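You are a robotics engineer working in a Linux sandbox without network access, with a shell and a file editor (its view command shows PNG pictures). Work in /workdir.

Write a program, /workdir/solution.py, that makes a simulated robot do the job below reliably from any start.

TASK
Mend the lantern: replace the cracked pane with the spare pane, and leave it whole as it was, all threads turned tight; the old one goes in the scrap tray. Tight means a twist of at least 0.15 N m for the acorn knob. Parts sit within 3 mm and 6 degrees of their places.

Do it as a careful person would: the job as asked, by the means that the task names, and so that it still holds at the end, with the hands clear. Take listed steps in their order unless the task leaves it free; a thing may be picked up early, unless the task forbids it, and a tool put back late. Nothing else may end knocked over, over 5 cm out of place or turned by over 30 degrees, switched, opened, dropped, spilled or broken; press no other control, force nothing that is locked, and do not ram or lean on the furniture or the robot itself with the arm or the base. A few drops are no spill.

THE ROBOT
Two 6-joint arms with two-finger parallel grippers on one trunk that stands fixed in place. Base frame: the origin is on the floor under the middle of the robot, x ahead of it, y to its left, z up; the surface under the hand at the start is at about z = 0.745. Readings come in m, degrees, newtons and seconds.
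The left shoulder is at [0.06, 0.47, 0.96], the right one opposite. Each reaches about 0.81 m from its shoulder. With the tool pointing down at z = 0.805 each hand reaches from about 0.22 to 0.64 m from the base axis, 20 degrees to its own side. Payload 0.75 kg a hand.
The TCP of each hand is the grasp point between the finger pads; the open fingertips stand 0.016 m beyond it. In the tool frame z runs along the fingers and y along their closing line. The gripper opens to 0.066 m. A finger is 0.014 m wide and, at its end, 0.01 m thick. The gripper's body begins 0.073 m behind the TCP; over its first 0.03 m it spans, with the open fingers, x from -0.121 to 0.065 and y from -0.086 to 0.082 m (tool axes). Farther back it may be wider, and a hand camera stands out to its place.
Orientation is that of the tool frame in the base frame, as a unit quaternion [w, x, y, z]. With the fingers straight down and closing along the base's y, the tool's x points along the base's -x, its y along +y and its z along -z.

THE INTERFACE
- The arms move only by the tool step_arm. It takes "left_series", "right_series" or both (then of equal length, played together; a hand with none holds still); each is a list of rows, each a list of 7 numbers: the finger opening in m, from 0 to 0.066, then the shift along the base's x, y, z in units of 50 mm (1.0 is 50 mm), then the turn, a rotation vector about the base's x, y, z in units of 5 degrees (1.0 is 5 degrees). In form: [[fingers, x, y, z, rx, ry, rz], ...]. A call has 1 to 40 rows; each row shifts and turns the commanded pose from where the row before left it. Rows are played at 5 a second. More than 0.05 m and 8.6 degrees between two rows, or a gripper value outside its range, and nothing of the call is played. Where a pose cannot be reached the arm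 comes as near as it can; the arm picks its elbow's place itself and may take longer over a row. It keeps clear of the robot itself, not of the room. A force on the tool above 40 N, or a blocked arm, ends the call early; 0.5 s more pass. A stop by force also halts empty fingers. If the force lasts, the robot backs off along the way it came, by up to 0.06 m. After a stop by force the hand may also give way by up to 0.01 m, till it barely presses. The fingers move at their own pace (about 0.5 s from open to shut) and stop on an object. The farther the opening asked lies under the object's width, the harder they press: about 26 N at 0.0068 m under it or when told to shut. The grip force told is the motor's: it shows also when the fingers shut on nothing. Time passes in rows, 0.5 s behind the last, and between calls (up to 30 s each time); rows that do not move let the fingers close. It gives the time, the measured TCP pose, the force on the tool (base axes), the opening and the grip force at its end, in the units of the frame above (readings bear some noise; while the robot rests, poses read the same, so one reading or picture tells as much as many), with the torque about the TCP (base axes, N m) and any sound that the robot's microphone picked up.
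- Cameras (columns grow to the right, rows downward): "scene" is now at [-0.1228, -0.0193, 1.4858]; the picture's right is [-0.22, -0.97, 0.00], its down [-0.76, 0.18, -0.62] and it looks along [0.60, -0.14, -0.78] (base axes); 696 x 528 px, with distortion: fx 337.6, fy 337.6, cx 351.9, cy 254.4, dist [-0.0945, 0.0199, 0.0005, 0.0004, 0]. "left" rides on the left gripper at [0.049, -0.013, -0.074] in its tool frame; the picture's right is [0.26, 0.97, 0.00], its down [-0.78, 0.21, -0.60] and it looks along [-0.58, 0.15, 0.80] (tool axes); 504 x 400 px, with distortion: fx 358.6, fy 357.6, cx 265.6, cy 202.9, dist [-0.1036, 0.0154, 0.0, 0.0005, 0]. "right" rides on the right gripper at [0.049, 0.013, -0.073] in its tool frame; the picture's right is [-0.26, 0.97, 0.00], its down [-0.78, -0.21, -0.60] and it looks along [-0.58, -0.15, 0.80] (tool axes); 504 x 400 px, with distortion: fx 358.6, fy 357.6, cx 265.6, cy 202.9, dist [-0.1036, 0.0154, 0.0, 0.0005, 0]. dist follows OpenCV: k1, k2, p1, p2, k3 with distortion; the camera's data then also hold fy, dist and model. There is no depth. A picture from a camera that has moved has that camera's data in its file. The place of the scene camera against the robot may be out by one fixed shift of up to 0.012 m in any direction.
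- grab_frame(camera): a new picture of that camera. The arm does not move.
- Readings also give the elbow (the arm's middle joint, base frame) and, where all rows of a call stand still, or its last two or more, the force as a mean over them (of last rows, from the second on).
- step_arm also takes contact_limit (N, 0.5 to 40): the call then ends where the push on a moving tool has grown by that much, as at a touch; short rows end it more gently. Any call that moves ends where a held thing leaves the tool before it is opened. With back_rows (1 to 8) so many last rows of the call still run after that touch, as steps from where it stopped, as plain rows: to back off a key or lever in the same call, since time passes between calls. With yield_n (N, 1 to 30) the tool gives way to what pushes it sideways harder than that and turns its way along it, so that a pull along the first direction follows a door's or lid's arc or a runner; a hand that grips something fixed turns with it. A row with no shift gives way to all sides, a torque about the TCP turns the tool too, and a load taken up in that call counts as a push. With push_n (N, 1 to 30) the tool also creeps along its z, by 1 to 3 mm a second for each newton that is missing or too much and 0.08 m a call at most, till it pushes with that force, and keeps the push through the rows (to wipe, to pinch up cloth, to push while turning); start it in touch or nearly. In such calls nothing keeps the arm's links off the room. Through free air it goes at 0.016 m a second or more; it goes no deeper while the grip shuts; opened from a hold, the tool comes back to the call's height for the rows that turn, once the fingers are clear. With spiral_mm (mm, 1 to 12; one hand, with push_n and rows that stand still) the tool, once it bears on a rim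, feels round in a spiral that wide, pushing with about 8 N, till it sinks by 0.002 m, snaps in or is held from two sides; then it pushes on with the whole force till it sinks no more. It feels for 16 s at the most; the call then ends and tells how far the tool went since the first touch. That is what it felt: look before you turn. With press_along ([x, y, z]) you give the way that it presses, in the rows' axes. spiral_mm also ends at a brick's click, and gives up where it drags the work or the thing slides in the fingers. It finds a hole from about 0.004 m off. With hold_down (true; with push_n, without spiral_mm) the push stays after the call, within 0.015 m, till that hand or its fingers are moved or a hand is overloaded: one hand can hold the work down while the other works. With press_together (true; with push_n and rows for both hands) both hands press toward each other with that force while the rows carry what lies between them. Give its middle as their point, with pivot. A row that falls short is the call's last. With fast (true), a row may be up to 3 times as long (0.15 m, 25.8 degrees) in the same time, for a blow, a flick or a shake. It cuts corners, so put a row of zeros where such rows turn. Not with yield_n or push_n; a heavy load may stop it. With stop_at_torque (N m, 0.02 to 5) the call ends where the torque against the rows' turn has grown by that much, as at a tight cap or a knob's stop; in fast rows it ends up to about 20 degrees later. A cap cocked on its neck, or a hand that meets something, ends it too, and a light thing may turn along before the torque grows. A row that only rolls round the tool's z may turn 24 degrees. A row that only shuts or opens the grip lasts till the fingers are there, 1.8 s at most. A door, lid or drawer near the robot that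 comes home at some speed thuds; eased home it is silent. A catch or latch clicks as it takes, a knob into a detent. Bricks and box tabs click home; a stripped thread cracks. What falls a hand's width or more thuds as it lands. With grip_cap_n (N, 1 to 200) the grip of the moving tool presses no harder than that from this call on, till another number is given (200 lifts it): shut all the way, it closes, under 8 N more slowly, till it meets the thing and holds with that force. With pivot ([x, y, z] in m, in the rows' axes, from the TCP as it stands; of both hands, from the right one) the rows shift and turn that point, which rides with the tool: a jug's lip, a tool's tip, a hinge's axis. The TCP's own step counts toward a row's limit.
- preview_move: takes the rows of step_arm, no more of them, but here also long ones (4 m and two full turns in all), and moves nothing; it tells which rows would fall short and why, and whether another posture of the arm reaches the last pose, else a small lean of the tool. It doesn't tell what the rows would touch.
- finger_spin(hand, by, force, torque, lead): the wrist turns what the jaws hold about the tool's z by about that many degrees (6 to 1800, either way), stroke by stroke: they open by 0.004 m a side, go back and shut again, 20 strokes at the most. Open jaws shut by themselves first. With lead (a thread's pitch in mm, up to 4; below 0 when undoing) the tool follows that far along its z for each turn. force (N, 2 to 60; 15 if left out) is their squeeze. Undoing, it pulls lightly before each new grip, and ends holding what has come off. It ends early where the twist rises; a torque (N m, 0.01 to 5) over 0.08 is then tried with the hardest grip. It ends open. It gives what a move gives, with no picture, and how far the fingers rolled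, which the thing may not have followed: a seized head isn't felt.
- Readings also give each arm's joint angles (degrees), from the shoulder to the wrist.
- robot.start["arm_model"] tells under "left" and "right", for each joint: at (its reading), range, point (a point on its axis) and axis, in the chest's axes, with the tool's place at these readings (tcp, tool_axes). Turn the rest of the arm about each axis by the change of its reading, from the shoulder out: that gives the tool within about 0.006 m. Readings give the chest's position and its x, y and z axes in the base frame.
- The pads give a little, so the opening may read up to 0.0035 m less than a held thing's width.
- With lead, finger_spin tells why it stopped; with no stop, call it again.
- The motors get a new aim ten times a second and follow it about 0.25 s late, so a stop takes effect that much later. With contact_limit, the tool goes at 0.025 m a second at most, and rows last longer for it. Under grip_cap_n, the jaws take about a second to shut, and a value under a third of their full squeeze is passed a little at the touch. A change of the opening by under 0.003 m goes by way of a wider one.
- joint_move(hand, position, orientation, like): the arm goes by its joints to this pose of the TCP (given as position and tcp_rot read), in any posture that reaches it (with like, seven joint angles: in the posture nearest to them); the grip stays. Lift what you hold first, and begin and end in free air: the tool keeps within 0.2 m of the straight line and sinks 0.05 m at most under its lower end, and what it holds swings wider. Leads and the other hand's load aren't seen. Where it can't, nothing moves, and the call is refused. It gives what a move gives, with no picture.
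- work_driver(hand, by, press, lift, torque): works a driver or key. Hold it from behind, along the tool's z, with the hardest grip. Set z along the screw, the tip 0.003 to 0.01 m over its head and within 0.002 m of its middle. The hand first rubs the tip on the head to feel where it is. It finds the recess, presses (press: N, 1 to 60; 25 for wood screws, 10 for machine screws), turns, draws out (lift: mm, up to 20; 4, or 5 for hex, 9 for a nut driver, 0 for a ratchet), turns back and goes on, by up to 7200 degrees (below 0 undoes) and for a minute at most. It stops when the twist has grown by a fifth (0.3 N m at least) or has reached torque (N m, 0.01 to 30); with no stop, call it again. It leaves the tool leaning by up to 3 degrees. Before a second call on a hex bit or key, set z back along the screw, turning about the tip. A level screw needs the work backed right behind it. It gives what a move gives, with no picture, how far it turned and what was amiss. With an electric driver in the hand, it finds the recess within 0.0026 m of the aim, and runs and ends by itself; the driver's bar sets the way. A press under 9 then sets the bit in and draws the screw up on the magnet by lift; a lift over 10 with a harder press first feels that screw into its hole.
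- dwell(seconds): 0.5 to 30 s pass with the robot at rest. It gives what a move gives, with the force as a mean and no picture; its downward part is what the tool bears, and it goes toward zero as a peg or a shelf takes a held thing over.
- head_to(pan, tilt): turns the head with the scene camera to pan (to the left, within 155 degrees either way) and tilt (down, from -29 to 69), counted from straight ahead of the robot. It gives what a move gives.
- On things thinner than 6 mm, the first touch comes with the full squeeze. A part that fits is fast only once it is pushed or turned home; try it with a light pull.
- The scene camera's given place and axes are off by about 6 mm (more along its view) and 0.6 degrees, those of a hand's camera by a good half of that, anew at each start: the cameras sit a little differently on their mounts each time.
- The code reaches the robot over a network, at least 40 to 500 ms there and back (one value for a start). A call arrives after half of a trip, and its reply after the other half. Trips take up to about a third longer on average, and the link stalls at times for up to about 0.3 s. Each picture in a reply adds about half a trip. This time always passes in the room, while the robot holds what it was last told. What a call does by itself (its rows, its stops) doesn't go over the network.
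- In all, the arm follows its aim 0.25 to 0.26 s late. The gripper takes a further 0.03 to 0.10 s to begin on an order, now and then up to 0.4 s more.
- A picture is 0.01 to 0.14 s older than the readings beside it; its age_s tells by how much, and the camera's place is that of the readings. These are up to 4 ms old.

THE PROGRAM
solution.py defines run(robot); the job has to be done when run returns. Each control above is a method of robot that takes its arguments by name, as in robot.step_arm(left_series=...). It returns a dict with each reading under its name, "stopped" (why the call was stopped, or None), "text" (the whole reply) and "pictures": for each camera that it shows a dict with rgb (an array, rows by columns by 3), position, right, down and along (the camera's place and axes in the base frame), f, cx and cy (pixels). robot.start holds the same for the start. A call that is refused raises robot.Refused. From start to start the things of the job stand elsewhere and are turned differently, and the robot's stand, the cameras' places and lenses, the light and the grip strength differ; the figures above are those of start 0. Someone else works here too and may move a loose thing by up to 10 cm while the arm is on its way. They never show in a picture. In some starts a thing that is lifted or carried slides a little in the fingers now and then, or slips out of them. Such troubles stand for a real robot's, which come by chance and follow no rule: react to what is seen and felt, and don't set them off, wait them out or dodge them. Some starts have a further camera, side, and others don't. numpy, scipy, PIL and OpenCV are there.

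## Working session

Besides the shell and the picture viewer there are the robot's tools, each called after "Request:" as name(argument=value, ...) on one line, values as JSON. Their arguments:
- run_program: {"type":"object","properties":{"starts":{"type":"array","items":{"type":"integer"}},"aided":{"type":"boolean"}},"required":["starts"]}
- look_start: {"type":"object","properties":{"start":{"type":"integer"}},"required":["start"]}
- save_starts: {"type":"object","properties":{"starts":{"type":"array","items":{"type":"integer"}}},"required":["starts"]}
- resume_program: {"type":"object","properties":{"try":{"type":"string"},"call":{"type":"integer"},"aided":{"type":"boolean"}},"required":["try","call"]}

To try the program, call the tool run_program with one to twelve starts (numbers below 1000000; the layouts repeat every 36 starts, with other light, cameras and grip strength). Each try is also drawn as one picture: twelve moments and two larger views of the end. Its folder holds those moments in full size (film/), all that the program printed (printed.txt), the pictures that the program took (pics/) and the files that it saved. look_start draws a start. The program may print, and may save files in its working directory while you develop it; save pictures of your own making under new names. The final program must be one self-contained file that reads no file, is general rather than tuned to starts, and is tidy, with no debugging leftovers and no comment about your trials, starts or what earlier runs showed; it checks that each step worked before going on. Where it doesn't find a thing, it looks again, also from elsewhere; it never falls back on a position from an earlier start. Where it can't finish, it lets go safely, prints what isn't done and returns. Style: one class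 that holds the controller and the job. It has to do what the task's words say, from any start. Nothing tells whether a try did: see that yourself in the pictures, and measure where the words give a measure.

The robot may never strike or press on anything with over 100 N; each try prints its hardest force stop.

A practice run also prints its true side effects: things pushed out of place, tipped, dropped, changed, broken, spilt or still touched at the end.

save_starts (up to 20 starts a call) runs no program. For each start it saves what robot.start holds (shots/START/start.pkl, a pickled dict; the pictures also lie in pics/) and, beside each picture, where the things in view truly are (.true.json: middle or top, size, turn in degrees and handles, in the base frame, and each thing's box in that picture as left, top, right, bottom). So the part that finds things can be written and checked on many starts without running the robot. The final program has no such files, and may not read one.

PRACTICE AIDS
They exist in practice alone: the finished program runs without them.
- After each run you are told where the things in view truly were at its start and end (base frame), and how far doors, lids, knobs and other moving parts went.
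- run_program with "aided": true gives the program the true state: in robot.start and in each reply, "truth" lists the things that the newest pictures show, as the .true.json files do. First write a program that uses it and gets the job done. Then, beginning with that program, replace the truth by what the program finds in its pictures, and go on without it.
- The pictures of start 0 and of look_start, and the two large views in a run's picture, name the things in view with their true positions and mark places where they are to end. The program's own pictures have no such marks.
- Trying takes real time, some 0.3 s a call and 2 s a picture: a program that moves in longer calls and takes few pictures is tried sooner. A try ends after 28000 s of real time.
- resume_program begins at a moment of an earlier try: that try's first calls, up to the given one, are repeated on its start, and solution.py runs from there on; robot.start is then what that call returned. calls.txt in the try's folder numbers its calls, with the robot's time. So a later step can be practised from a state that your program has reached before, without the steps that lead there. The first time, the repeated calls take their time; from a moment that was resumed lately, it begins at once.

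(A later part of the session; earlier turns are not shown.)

View /workdir/dev/a.png

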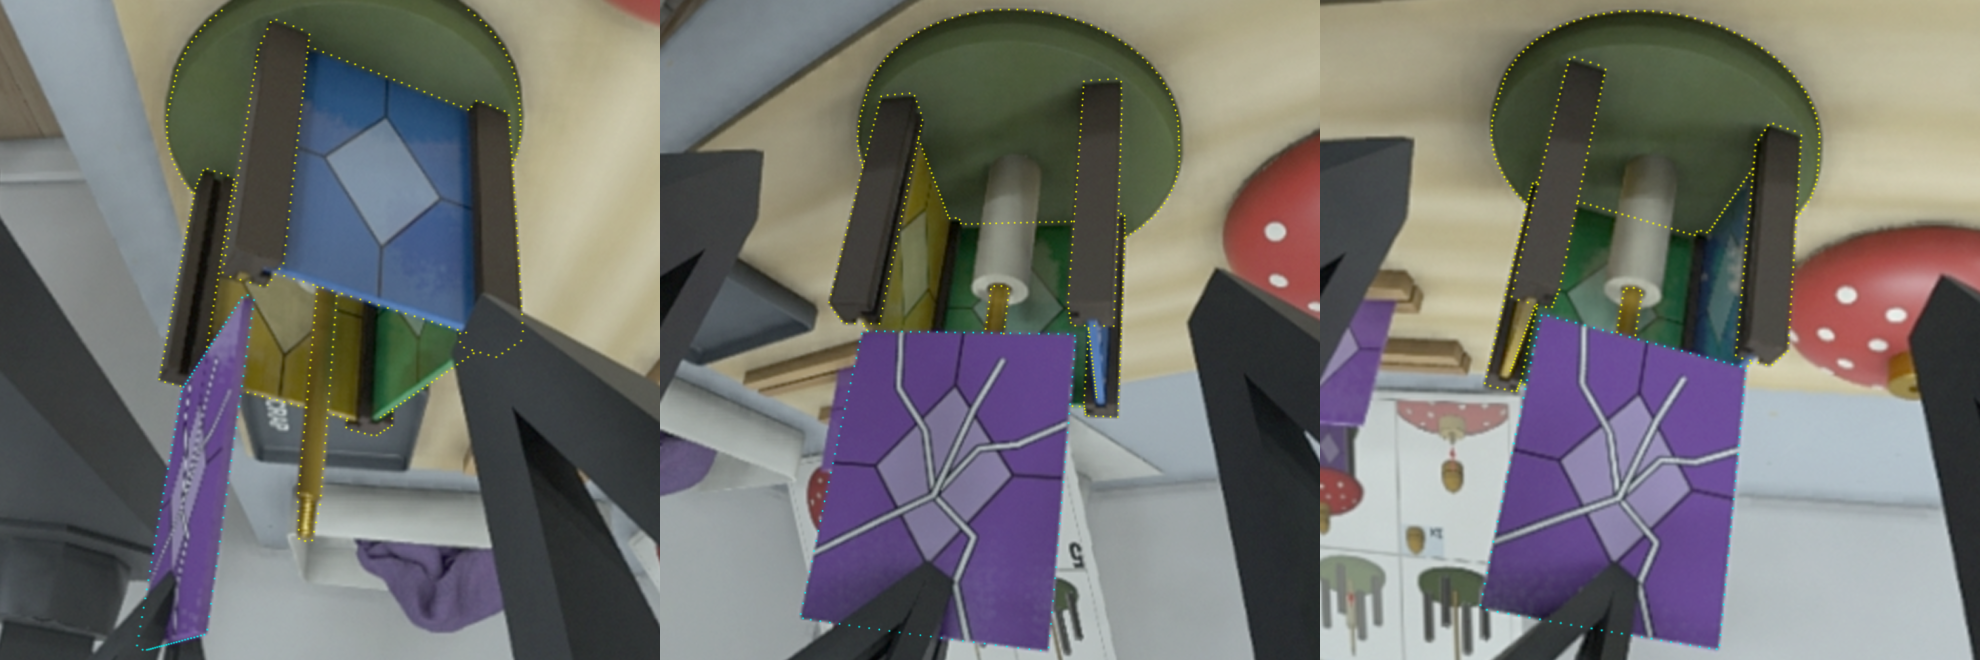

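```bash
cd /workdir; ls; ls dev; wc -l dev/sol.py; cat solution.py; sed -n 1,420p dev/sol.py
```

```text
dev
pics
runs
shots
solution.py
start0
__pycache__
a.png
b.png
ba0.py
ba1.pkl
ba1.py
ba2.py
core.py
crop.py
dots1.npy
err.py
err1.pkl
err19.pkl
err2.py
err26.pkl
err3.pkl
err3.py
err4.py
err5.py
fing.py
fing2.py
h.py
id1.py
load.py
maps.py
plot.py
proxy.py
roof.py
sheet.py
sol.py
sol_v1.py
t1.py
t10.py
t11.py
t12.py
t13.py
t14.py
t15.py
t16.py
t17.py
t2.py
t3.py
t4.py
t5.py
t6.py
t7.py
t8.py
t9.py
tab.py
tr
tt
v.py
966 dev/sol.py
import sys; sys.path.insert(0,'/workdir/dev')
import sol
from sol import *
from proxy import *
watch(sol,'search_solid fit_solids')
watch(LanternMender,'calibrate work_place parking_spots see_roof find_tray handiest')
op=LanternMender.play
def play(s,h,*a,**k):
    r=op(s,h,*a,**k); A=s.arms[h]; pickle.dump((s.robot.n,h,A.aim,A.q,A.slack,s.where(h)),s.robot.aims); s.robot.aims.flush(); return r
LanternMender.play=play
def run(robot):
    r=Proxy(robot); r.aims=open('aims.pkl','wb'); j=LanternMender(r); r.job=j
    for h in HANDS: j.sync(h)
    def st(n): r.tell('frame','knob','roof','cracked','spare'); print('  L',brief(j.lantern)); save(j,n)
    j.survey(); st('survey'); j.home=j.lantern
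    j.carry_lantern(j.work_place()); st('carried')
    j.study_lantern([(0.24,30,10),(0.2,-20,20),(0.17,0,15)]); st('studied')
    j.remove_knob(); st('knob')
    j.remove_roof(); st('roof')
    j.pull_pane(); st('pulled')
    S=j.lantern@SLOT; j.settle('right',shift(z=0.1)@S@PANE_HOLD)
    for sw in(-50,-20,10,40,10,-20,-50):
        T=j.watch_point('left',apply(S,(0,0,0.035)),sw,30,[shift(z=0.1)@S@PANE_HOLD]); j.move('left',T); j.look('left')
    j.look('right'); st('watched')
import itertools
from types import SimpleNamespace

import cv2
import numpy as np
from scipy.ndimage import gaussian_filter1d
from scipy.optimize import least_squares
from scipy.spatial import ConvexHull
from scipy.spatial.transform import Rotation

HANDS = ("left", "right")
OPEN = 0.066
BOARD_Z = 0.754
CLEAR_Z = 0.99
UP = np.array([0.0, 0.0, 1.0])
JOINTS = [0, 1, 3, 4, 5, 6]
WRIST = 0.2
FULL_STRETCH = 0.598
EASY_STRETCH = 0.587
SLACK = np.radians([0.15, 0.7, 0.25, 0.2, 0.2, 0.2])
SAG = np.array([0, 0.041, 0.023, 0.05, 0.025, 0])
STIFFNESS = np.array([43, 265, 227, 10.4, 37, 10.4])
HAND_BALLS = np.array([[0, -0.06, -0.095, 0.028], [0, 0.06, -0.095, 0.028], [0, 0, -0.1, 0.035], [0, 0, -0.16, 0.04], [-0.05, 0, -0.11, 0.025],
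                       [-0.095, 0, -0.12, 0.03], [0.049, 0, -0.085, 0.02], [0, -0.035, -0.045, 0.022], [0, 0.035, -0.045, 0.022]])

DOT_RADII = np.array([27.13, 31.98, 35.19, 38.23, 40.86, 43.35, 45.82, 47.99, 50.28, 52.44, 54.45, 56.61, 58.50, 60.40, 62.42, 64.21]) / 1000
DOT_HEIGHTS = np.array([140.35, 139.57, 138.78, 138.09, 137.45, 136.59, 135.95, 135.11, 134.25, 133.50, 132.45, 131.58, 130.56, 129.36, 128.33, 126.93]) / 1000
DOT_TURN = 2.4
DOTS = np.c_[DOT_RADII * np.cos(DOT_TURN * np.arange(16)), DOT_RADII * np.sin(DOT_TURN * np.arange(16)), DOT_HEIGHTS]


def unit(v):
    return np.asarray(v, float) / np.linalg.norm(v, axis=-1, keepdims=True)


def rot(vector):
    return cv2.Rodrigues(np.array(vector, float))[0]


def rotvec(matrix):
    return Rotation.from_matrix(matrix[:3, :3]).as_rotvec()


def pose(position=(0, 0, 0), axes=None):
    T = np.eye(4)
    T[:3, 3] = position
    if axes is not None:
        T[:3, :3] = axes
    return T


def shift(x=0.0, y=0.0, z=0.0):
    return pose((x, y, z))


def turn(x=0.0, y=0.0, z=0.0):
    return pose(axes=rot(np.radians([x, y, z])))


def inv(T):
    return pose(-T[:3, :3].T @ T[:3, 3], T[:3, :3].T)


def apply(T, points):
    return np.asarray(points, float) @ T[:3, :3].T + T[:3, 3]


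def gap(target, T):
    return np.r_[target[:3, 3] - T[:3, 3], rotvec(target[:3, :3] @ T[:3, :3].T)]


def nudge(T, step):
    return pose(T[:3, 3] + step[:3], rot(step[3:]) @ T[:3, :3])


def heading(v):
    return np.degrees(np.arctan2(v[1], v[0]))


def wrap(degrees):
    return (degrees + 180) % 360 - 180


def square(matrix):
    u, _, vt = np.linalg.svd(np.array(matrix, float))
    return u @ vt


def tool_pose(position, azimuth, lean=0.0, roll=0.0):
    return pose(position) @ turn(z=azimuth) @ turn(x=180) @ turn(y=-lean) @ turn(x=roll)


def forward(arm, q):
    T, axes, points = np.eye(4), [], []
    for axis, point, angle in zip(arm.axes, arm.points, q - arm.at):
        axes.append(T[:3, :3] @ axis)
        points.append(apply(T, point))
        R = rot(axis * angle)
        T = T @ pose(point - R @ point, R)
    T = T @ arm.tool
    return T, np.r_[np.cross(axes, T[:3, 3] - np.array(points)).T, np.transpose(axes)]


def inverse(arm, target, q):
    q = np.array(q, float)
    for _ in range(50):
        T, jacobian = forward(arm, q)
        error = gap(target, T)
        if np.linalg.norm(error) < 1e-6:
            break
        step = np.linalg.solve(jacobian.T @ jacobian + 1e-6 * np.eye(6), jacobian.T @ error)
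        q += step * min(1, 0.25 / max(abs(step).max(), 1e-9))
    return q


def project(view, points):
    p = np.atleast_2d(points)
    depth = np.maximum(p[:, 2], 1e-3)
    x, y = p[:, 0] / depth, p[:, 1] / depth
    k1, k2, p1, p2, k3 = view.dist
    r = x * x + y * y
    c = np.minimum(r, 2.0)
    f = 1 + k1 * c + k2 * c * c + k3 * c ** 3
    return np.c_[x * f + 2 * p1 * x * y + p2 * (r + 2 * x * x), y * f + p1 * (r + 2 * y * y) + 2 * p2 * x * y] * view.focal + view.centre


def rays(view, pixels):
    pixels = np.atleast_2d(pixels)
    ray = np.c_[(pixels - view.centre) / view.focal, np.ones(len(pixels))]
    for _ in range(10):
        ray[:, :2] += (pixels - project(view, ray)) / view.focal
    return ray


def sample(image, xy):
    return cv2.remap(image.astype(np.float32, copy=False), np.clip(xy, -1e4, 1e4).astype(np.float32), None, cv2.INTER_LINEAR, borderMode=cv2.BORDER_REPLICATE)


def outline(view, T, points, tangents):
    pixels = project(view, apply(T, points))
    along = unit(project(view, apply(T, points + 1e-4 * tangents)) - pixels + 1e-12)
    return pixels, np.c_[along[:, 1], -along[:, 0]]


def find_edges(image, pixels, normals, reach):
    steps = np.arange(-reach - 2, reach + 2.01, 0.25)
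    profile = sample(image, pixels[:, None] + normals[:, None] * steps[None, :, None])
    rise, steps = profile[:, 8:] - profile[:, :-8], steps[4:-4]
    peak = rise.argmax(1)
    weight = np.clip(rise - 0.5 * rise.max(1, keepdims=True), 1e-9, None) * (abs(np.arange(len(steps)) - peak[:, None]) <= 5)
    return pixels + normals * (weight @ steps / weight.sum(1))[:, None], rise.max(1)


def red_mask(rgb, ratio=1.7):
    r, g, b = (cv2.GaussianBlur(rgb, (0, 0), 0.8).astype(float) + 3).transpose(2, 0, 1)
    return (r > ratio * g) & (r > (ratio - 0.1) * b) & (r > 45) & (g < (0.5 + 0.5 * ratio) * b + 4)


def white_dots(rgb):
    found = []
    for ratio in (1.7, 1.45, 1.28):
        count, labels, stats, _ = cv2.connectedComponentsWithStats((~red_mask(rgb, ratio)).astype(np.uint8), connectivity=4)
        for i in range(1, count):
            x, y, w, h, area = stats[i]
            if not 6 <= area <= 2500 or area < 0.4 * w * h or x == 0 or y == 0 or x + w == rgb.shape[1] or y + h == rgb.shape[0]:
                continue
            x0, y0 = max(x - 4, 0), max(y - 4, 0)
            window = np.s_[y0:y + h + 4, x0:x + w + 4]
            spot, patch = (labels[window] == i), rgb[window].astype(float)
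            wide = cv2.dilate(spot.astype(np.uint8), np.ones((3, 3))) > 0
            ring = (cv2.dilate(spot.astype(np.uint8), np.ones((7, 7))) > 0) & ~wide
            high, low = np.percentile(patch[spot, 1], 80), np.median(patch[ring, 1])
            if high < 1.5 * low + 1 or np.median(patch[spot, 2]) < 0.6 * np.median(patch[spot, 0]):
                continue
            weight = np.clip((patch[wide, 1] - low) / (high - low) * 2 - 0.6, 0, 1)
            rows, columns = np.nonzero(wide)
            dot = [x0 + weight @ columns / weight.sum(), y0 + weight @ rows / weight.sum(), weight.sum()]
            if all(np.hypot(dot[0] - other[0], dot[1] - other[1]) > 0.7 * max(w, h) for other in found):
                found.append(dot)
    return np.array(found).reshape(-1, 3)


def fit_dots(seen, T, tolerance):
    def pairs(T, limit):
        c = apply(T, DOTS)
        distance = np.linalg.norm((c[:, :2] / c[:, 2:])[:, None] - seen[None], axis=2)
        mine = np.nonzero((distance.min(1) < limit) & (distance.argmin(0)[distance.argmin(1)] == np.arange(16)))[0]
        return mine, distance.argmin(1)[mine], distance.min(1)[mine]

    for limit in (4, 2, 1, 1):
        mine, theirs, _ = pairs(T, limit * tolerance)
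        if len(mine) < 5:
            return 0.0, T
        _, r, t = cv2.solvePnP(DOTS[mine], seen[theirs], np.eye(3), None, rotvec(T).reshape(3, 1), T[:3, 3:].copy(), True)
        T = pose(t.ravel(), rot(r.ravel()))
    return (1 - pairs(T, tolerance)[2] / tolerance).sum(), T


def find_roof(view, plausible):
    spots = white_dots(view.rgb)
    if len(spots) < 5:
        return None
    seen = rays(view, spots[:, :2])[:, :2].copy()
    tolerance = 1.0 / view.focal[0]
    apart = np.linalg.norm(DOTS[:, None] - DOTS[None], axis=2)
    triples = [[a, b, c] for a, b, c in itertools.permutations(range(16), 3)
               if max(apart[a, b], apart[a, c]) < 0.045 and np.cross(DOTS[b] - DOTS[a], DOTS[c] - DOTS[a])[2] > 0]
    best = (4.4, None)
    for a in np.argsort(-spots[:, 2])[:6]:
        nearest = np.argsort(np.linalg.norm(seen - seen[a], axis=1))[1:4]
        b, c = min(itertools.permutations(nearest, 2), key=lambda pair: np.linalg.det(seen[list(pair)] - seen[a]))
        for triple in triples:
            _, rs, ts = cv2.solveP3P(DOTS[triple], seen[[a, b, c]], np.eye(3), None, cv2.SOLVEPNP_AP3P)
            for r, t in zip(rs, ts):
                if np.isfinite(r).all() and np.isfinite(t).all():
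                    T = pose(t.ravel(), rot(r.ravel()))
                    if plausible(view.pose @ T):
                        best = max(best, fit_dots(seen, T, tolerance), key=lambda fit: fit[0])
        if best[0] > max(6, 0.8 * min(len(spots), 16)):
            break
    if best[1] is None or not plausible(view.pose @ best[1]):
        return None
    return best[1]


def track_roof(view, guess, tilt=0.02):
    spots = white_dots(view.rgb)
    centre = apply(inv(view.pose) @ guess, [0, 0, 0.125])
    on_roof = np.linalg.norm(np.cross(unit(rays(view, spots[:, :2])), centre), axis=1) < 0.08
    spots = spots[on_roof & (spots[:, 2] > (0.002 * view.focal[0] / np.linalg.norm(centre)) ** 2), :2]
    if len(spots) < 3:
        return None
    spread = np.array([0.005, 0.005, 0.01, tilt, tilt, 0.3])
    middle = shift(z=0.135)

    def placed(step):
        return nudge(guess @ middle, step) @ inv(middle)

    def misfit(step):
        offsets = spots[:, None] - project(view, apply(inv(view.pose) @ placed(step), DOTS))[None]
        nearest = np.linalg.norm(offsets, axis=2).argmin(1)
        return np.r_[offsets[np.arange(len(spots)), nearest].ravel() / 0.7, step / spread]

    fits = []
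    for rise, yaw in itertools.product((0, -0.012, 0.012), (0, -0.25, 0.25)):
        rough = least_squares(misfit, np.array([0, 0, rise, 0, 0, yaw]), x_scale=spread, loss="cauchy", f_scale=15, max_nfev=15)
        fits.append(least_squares(misfit, rough.x, x_scale=spread, loss="cauchy", f_scale=2, max_nfev=15))
    fit = min(fits, key=lambda fit: fit.cost)
    good = np.linalg.norm(fit.fun[:-6].reshape(-1, 2), axis=1) < 2.5
    return placed(fit.x) if good.sum() >= max(3, 0.7 * len(spots)) else None


def solid(points, colour, weight=1.0):
    points = np.array(points, float) / 1000
    return SimpleNamespace(points=points, planes=np.unique(ConvexHull(points).equations.round(7), axis=0), colour=np.array(colour), weight=weight)


def block(x, y, z, colour, weight=1.0):
    return solid(list(itertools.product(x, y, z)), colour, weight)


def lathe(profile, colour, weight=1.0):
    angles = np.radians(np.arange(0, 360, 10))
    return solid([(r * np.cos(a), r * np.sin(a), z) for r, z in profile for a in angles], colour, weight)


PURPLE, YELLOW, BLUE, GREEN, RED = (0.5, 0.85, 0.35), (0.15, -1.3, 0.6), (-0.7, 0.5, 0.45), (-0.8, -0.5, 0.45), (1.0, -0.1, 0.3)
MOSS, BARK, BRASS, SLATE, WOOD = (-0.1, -0.35, 0.2), (0.13, -0.1, 0.17), (0.35, -1.2, 0.6), (0.0, 0.0, 0.13), (0.15, -0.3, 0.14)
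FRAME = [block(x, y, (14, 108), BARK) for x in ((-45.5, -32.3), (32.3, 45.5)) for y in ((-45.5, -32.3), (32.3, 45.5))]
FRAME += [block((37.3, 40.3), (-35, 35), (14, 106), YELLOW, 0.2), block((-40.3, -37.3), (-35, 35), (14, 106), BLUE, 0.2), block((-35, 35), (37.3, 40.3), (14, 106), GREEN, 0.2)]
FRAME += [lathe([(68, 0), (68, 14)], MOSS, 0.5), lathe([(3.5, 75), (3.5, 157), (2, 169)], BRASS, 0.3)]
PANE = [block((-35, 35), (-1.5, 1.5), (-46, 46), PURPLE)]
RACKED_PANE = [block((-35, 35), (-1.5, 1.5), (-32, 46), PURPLE)]
SLOT = shift(0, -0.0389, 0.06)
PANE_HOLD = tool_pose((0, 0, 0.042), 0, 30)
ROOF_MIDDLE = (0, 0, 0.135)
ROOF_RIM = 0.108
KNOB_SEAT = 0.158
KNOB_WAIST = 0.019
KNOB = [lathe([(11.5, 0), (13, 4), (12.5, 14), (11.5, 22), (8, 28), (2, 33)], BRASS)]
ROOF = [lathe([(75, 108), (72, 120), (58, 131), (30, 140), (15, 158)], RED)]
TRAY = [block((-75, 75), (-62.5, 62.5), (0, 18), SLATE)]


def likeness(rgb, colour):
    light = np.log(np.asarray(rgb, np.float32) + 10)
    return np.exp(-0.5 * ((light[..., 0] - light[..., 1] - colour[0]) ** 2 + (light[..., 2] - light[..., 1] - colour[1]) ** 2) / colour[2] ** 2)


def hidden(eye, points, body):
    height = body.planes[:, :3] @ eye + body.planes[:, 3]
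    rate = (points - eye) @ body.planes[:, :3].T
    crossing = -height / np.where(abs(rate) < 1e-12, 1e-12, rate)
    enter, leave = np.where(rate < 0, crossing, 0).max(1), np.where(rate >= 0, crossing, 1).min(1)
    return (np.minimum(leave, 1) - enter) * np.linalg.norm(points - eye, axis=1) > 0.0005


def silhouette(view, solids, T, blockers=()):
    seen = inv(view.pose) @ T
    found = []
    for body in solids:
        corners = apply(seen, body.points)
        flat = (corners[:, :2] / np.maximum(corners[:, 2:], 0.005)).astype(np.float32)
        loop = body.points[cv2.convexHull(flat, returnPoints=False).ravel()]
        sides = np.roll(loop, -1, 0) - loop
        ends = np.cumsum(np.linalg.norm(sides, axis=1))
        marks = np.arange(0.001, ends[-1], min(0.003, ends[-1] / 70))
        side = np.searchsorted(ends, marks)
        points = loop[side] + sides[side] - unit(sides[side]) * (ends[side] - marks)[:, None]
        found.append(np.c_[points, unit(sides[side]), np.tile([*body.colour, body.weight], (len(marks), 1))])
    found = np.vstack(found)
    local = apply(seen, found[:, :3])
    pixels = project(view, local)
    keep = (local[:, 2] > 0.5 * np.linalg.norm(local, axis=1)) & (pixels > 4).all(1) & (pixels < np.array(view.rgb.shape[1::-1]) - 5).all(1)
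    for bodies, placed in ((solids, T), *blockers):
        for body in bodies:
            keep &= ~hidden(apply(inv(placed), view.pose[:3, 3]), apply(inv(placed) @ T, found[:, :3]), body)
    return found[keep]


def scan_edges(view, solids, T, reach, blockers):
    found = silhouette(view, solids, T, blockers)
    if not len(found):
        return np.zeros((0, 6)), *np.zeros((2, 0, 4 * reach + 1)), np.zeros(0)
    seen = inv(view.pose) @ T
    pixels, normals = outline(view, seen, found[:, :3], found[:, 3:6])
    moved = [project(view, apply(seen @ nudge(np.eye(4), step), found[:, :3])) for step in 1e-5 * np.eye(6)]
    slopes = np.einsum("knj,nj->nk", np.array(moved) - pixels, normals) / 1e-5
    line = pixels[:, None] + normals[:, None] * np.arange(-reach - 2.5, reach + 2.6, 0.5)[None, :, None]
    colours = sum(sample(view.rgb, line + side * normals[:, None, ::-1] * [1, -1]) for side in (-1, 0, 1)) / 3
    rise = np.linalg.norm(colours[:, 7:-3] - colours[:, 3:-7], axis=2)
    contrast = rise / (np.linalg.norm(colours[:, 5:-5], axis=2) + 50)
    like = likeness(colours, found[:, 6:9].T[..., None])
    return slopes, rise, contrast / (contrast + 0.12) * np.sqrt(like[:, :-10]) * np.clip(0.3 + like[:, :-10] - like[:, 10:], 0, 1), found[:, 9]


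def fit_solids(views, solids, guess, spread, blockers=(), search=True):
    spread = np.array(spread) * np.r_[[0.001] * 3, [np.pi / 180] * 3]
    dice = np.random.default_rng(0)
    total = np.zeros(6)

    def scan(reach):
        T = guess @ nudge(np.eye(4), total)
        return [np.concatenate(part) for part in zip(*(scan_edges(view, solids, T, reach, blockers) for view in views))]

    for share in (1.0, 0.3) if search else ():
        slopes, _, merit, _ = scan(40)
        if len(slopes) < 10:
            return guess, 0.0
        best = np.zeros(6)
        for scale in share * np.array([1.2, 0.6, 0.3, 0.15]):
            smooth = gaussian_filter1d(merit, max(0.4 * scale * np.median(np.linalg.norm(slopes * spread, axis=1)), 0.7), axis=1)
            tries = best + scale * spread * np.r_[np.zeros((1, 6)), dice.normal(size=(1200, 6))]
            index = np.clip(np.rint(2 * slopes @ tries.T).astype(int) + 80, 0, 160)
            best = tries[(np.take_along_axis(smooth, index, 1).mean(0) - 0.002 * (((total + tries) / spread) ** 2).sum(1)).argmax()]
        total = total + best
    for reach in (4, 3, 3):
        slopes, rise, merit, weights = scan(reach)
        if len(slopes) < 10:
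            return guess, 0.0
        steps = np.arange(-reach, reach + 0.1, 0.5)
        peak = (merit * rise * np.exp(-0.5 * (steps / reach) ** 2)).argmax(1)
        near = abs(steps - steps[peak][:, None]) <= 1.5
        mass = np.clip(rise - 0.6 * (rise * near).max(1, keepdims=True), 1e-9, None) * near
        offsets, merit = mass @ steps / mass.sum(1), (merit * near).max(1)
        step = np.zeros(6)
        for softness in (2, 1, 0.7, 0.5, 0.5):
            trust = weights * np.clip(3 * merit - 0.3, 0, 1) / (1 + ((slopes @ step - offsets) / softness) ** 2)
            step = np.linalg.solve(slopes.T * trust @ slopes + np.diag(spread ** -2), slopes.T * trust @ offsets - total / spread ** 2)
        total = total + step
    return guess @ nudge(np.eye(4), total), np.mean((abs(slopes @ step - offsets) < 1.3) & (merit > 0.2))


def search_solid(views, body, places, match=None):
    extent, centre = np.ptp(body.points, axis=0), body.points.mean(0)
    angles = np.radians(np.arange(0, 360, 15))
    spokes = np.insert(np.c_[np.cos(angles), np.sin(angles)], extent.argmin(), 0, axis=1) * extent
    spokes /= (spokes @ body.planes[:, :3].T / -(body.planes[:, :3] @ centre + body.planes[:, 3])).max(1, keepdims=True)
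    probes = centre + np.vstack([0.4 * spokes, 0.8 * spokes, 1.3 * spokes])
    points = np.einsum("pij,nj->pni", places[:, :3, :3], probes) + places[:, None, :3, 3]
    score = 0
    for view in views:
        image = np.pad(match(view.rgb) if match else likeness(view.rgb, body.colour), 1)
        like = sample(image, project(view, apply(inv(view.pose), points.reshape(-1, 3))).reshape(len(places), -1, 2) + 1)
        score += (like[:, :48].mean(1) - like[:, 48:].mean(1)) / len(views)
    return places[score.argmax()], score.max()


def grid(xs, ys, z, yaws):
    places = np.array([[turn(z=yaw) for yaw in yaws]] * (len(xs) * len(ys)))
    places[:, :, :3, 3] = np.array(list(itertools.product(xs, ys, [z])))[:, None]
    return places.reshape(-1, 4, 4)


def shade(rgb):
    grey = rgb.mean(2) + 1
    return grey / np.percentile(np.append(grey[likeness(rgb, WOOD) > 0.7], 150), 85)


def tray_likeness(rgb):
    return likeness(rgb, SLATE) * np.exp(-0.5 * (np.log(shade(rgb) / 0.46) / 0.35) ** 4)


def board_likeness(rgb):
    return likeness(rgb, WOOD) * (shade(rgb) > 0.68)


def nominal_mount(hand):
    s = 1 if hand == "left" else -1
    axes = [[0.2558 * s, 0.9667, 0.0005 * s], [-0.7749, 0.2054 * s, -0.5977], [-0.5779, 0.1527 * s, 0.8017]]
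    return pose((0.0487, -0.0128 * s, -0.0732), square(np.transpose(axes)))


FINGER_EDGES = [((14.6, 15.55, -15.8), (8.2, 2.19, 15.2), 0.0, 0.92, 14),
                ((8.2, -0.1, 15.2), (-1.5, -0.1, 15.2), 0.25, 0.8, 6),
                ((-1.5, -0.1, 15.2), (-18.0, 4.54, -30.8), 0.06, 1.0, 16)]


def finger_outline(width, side):
    points, tangents = [], []
```

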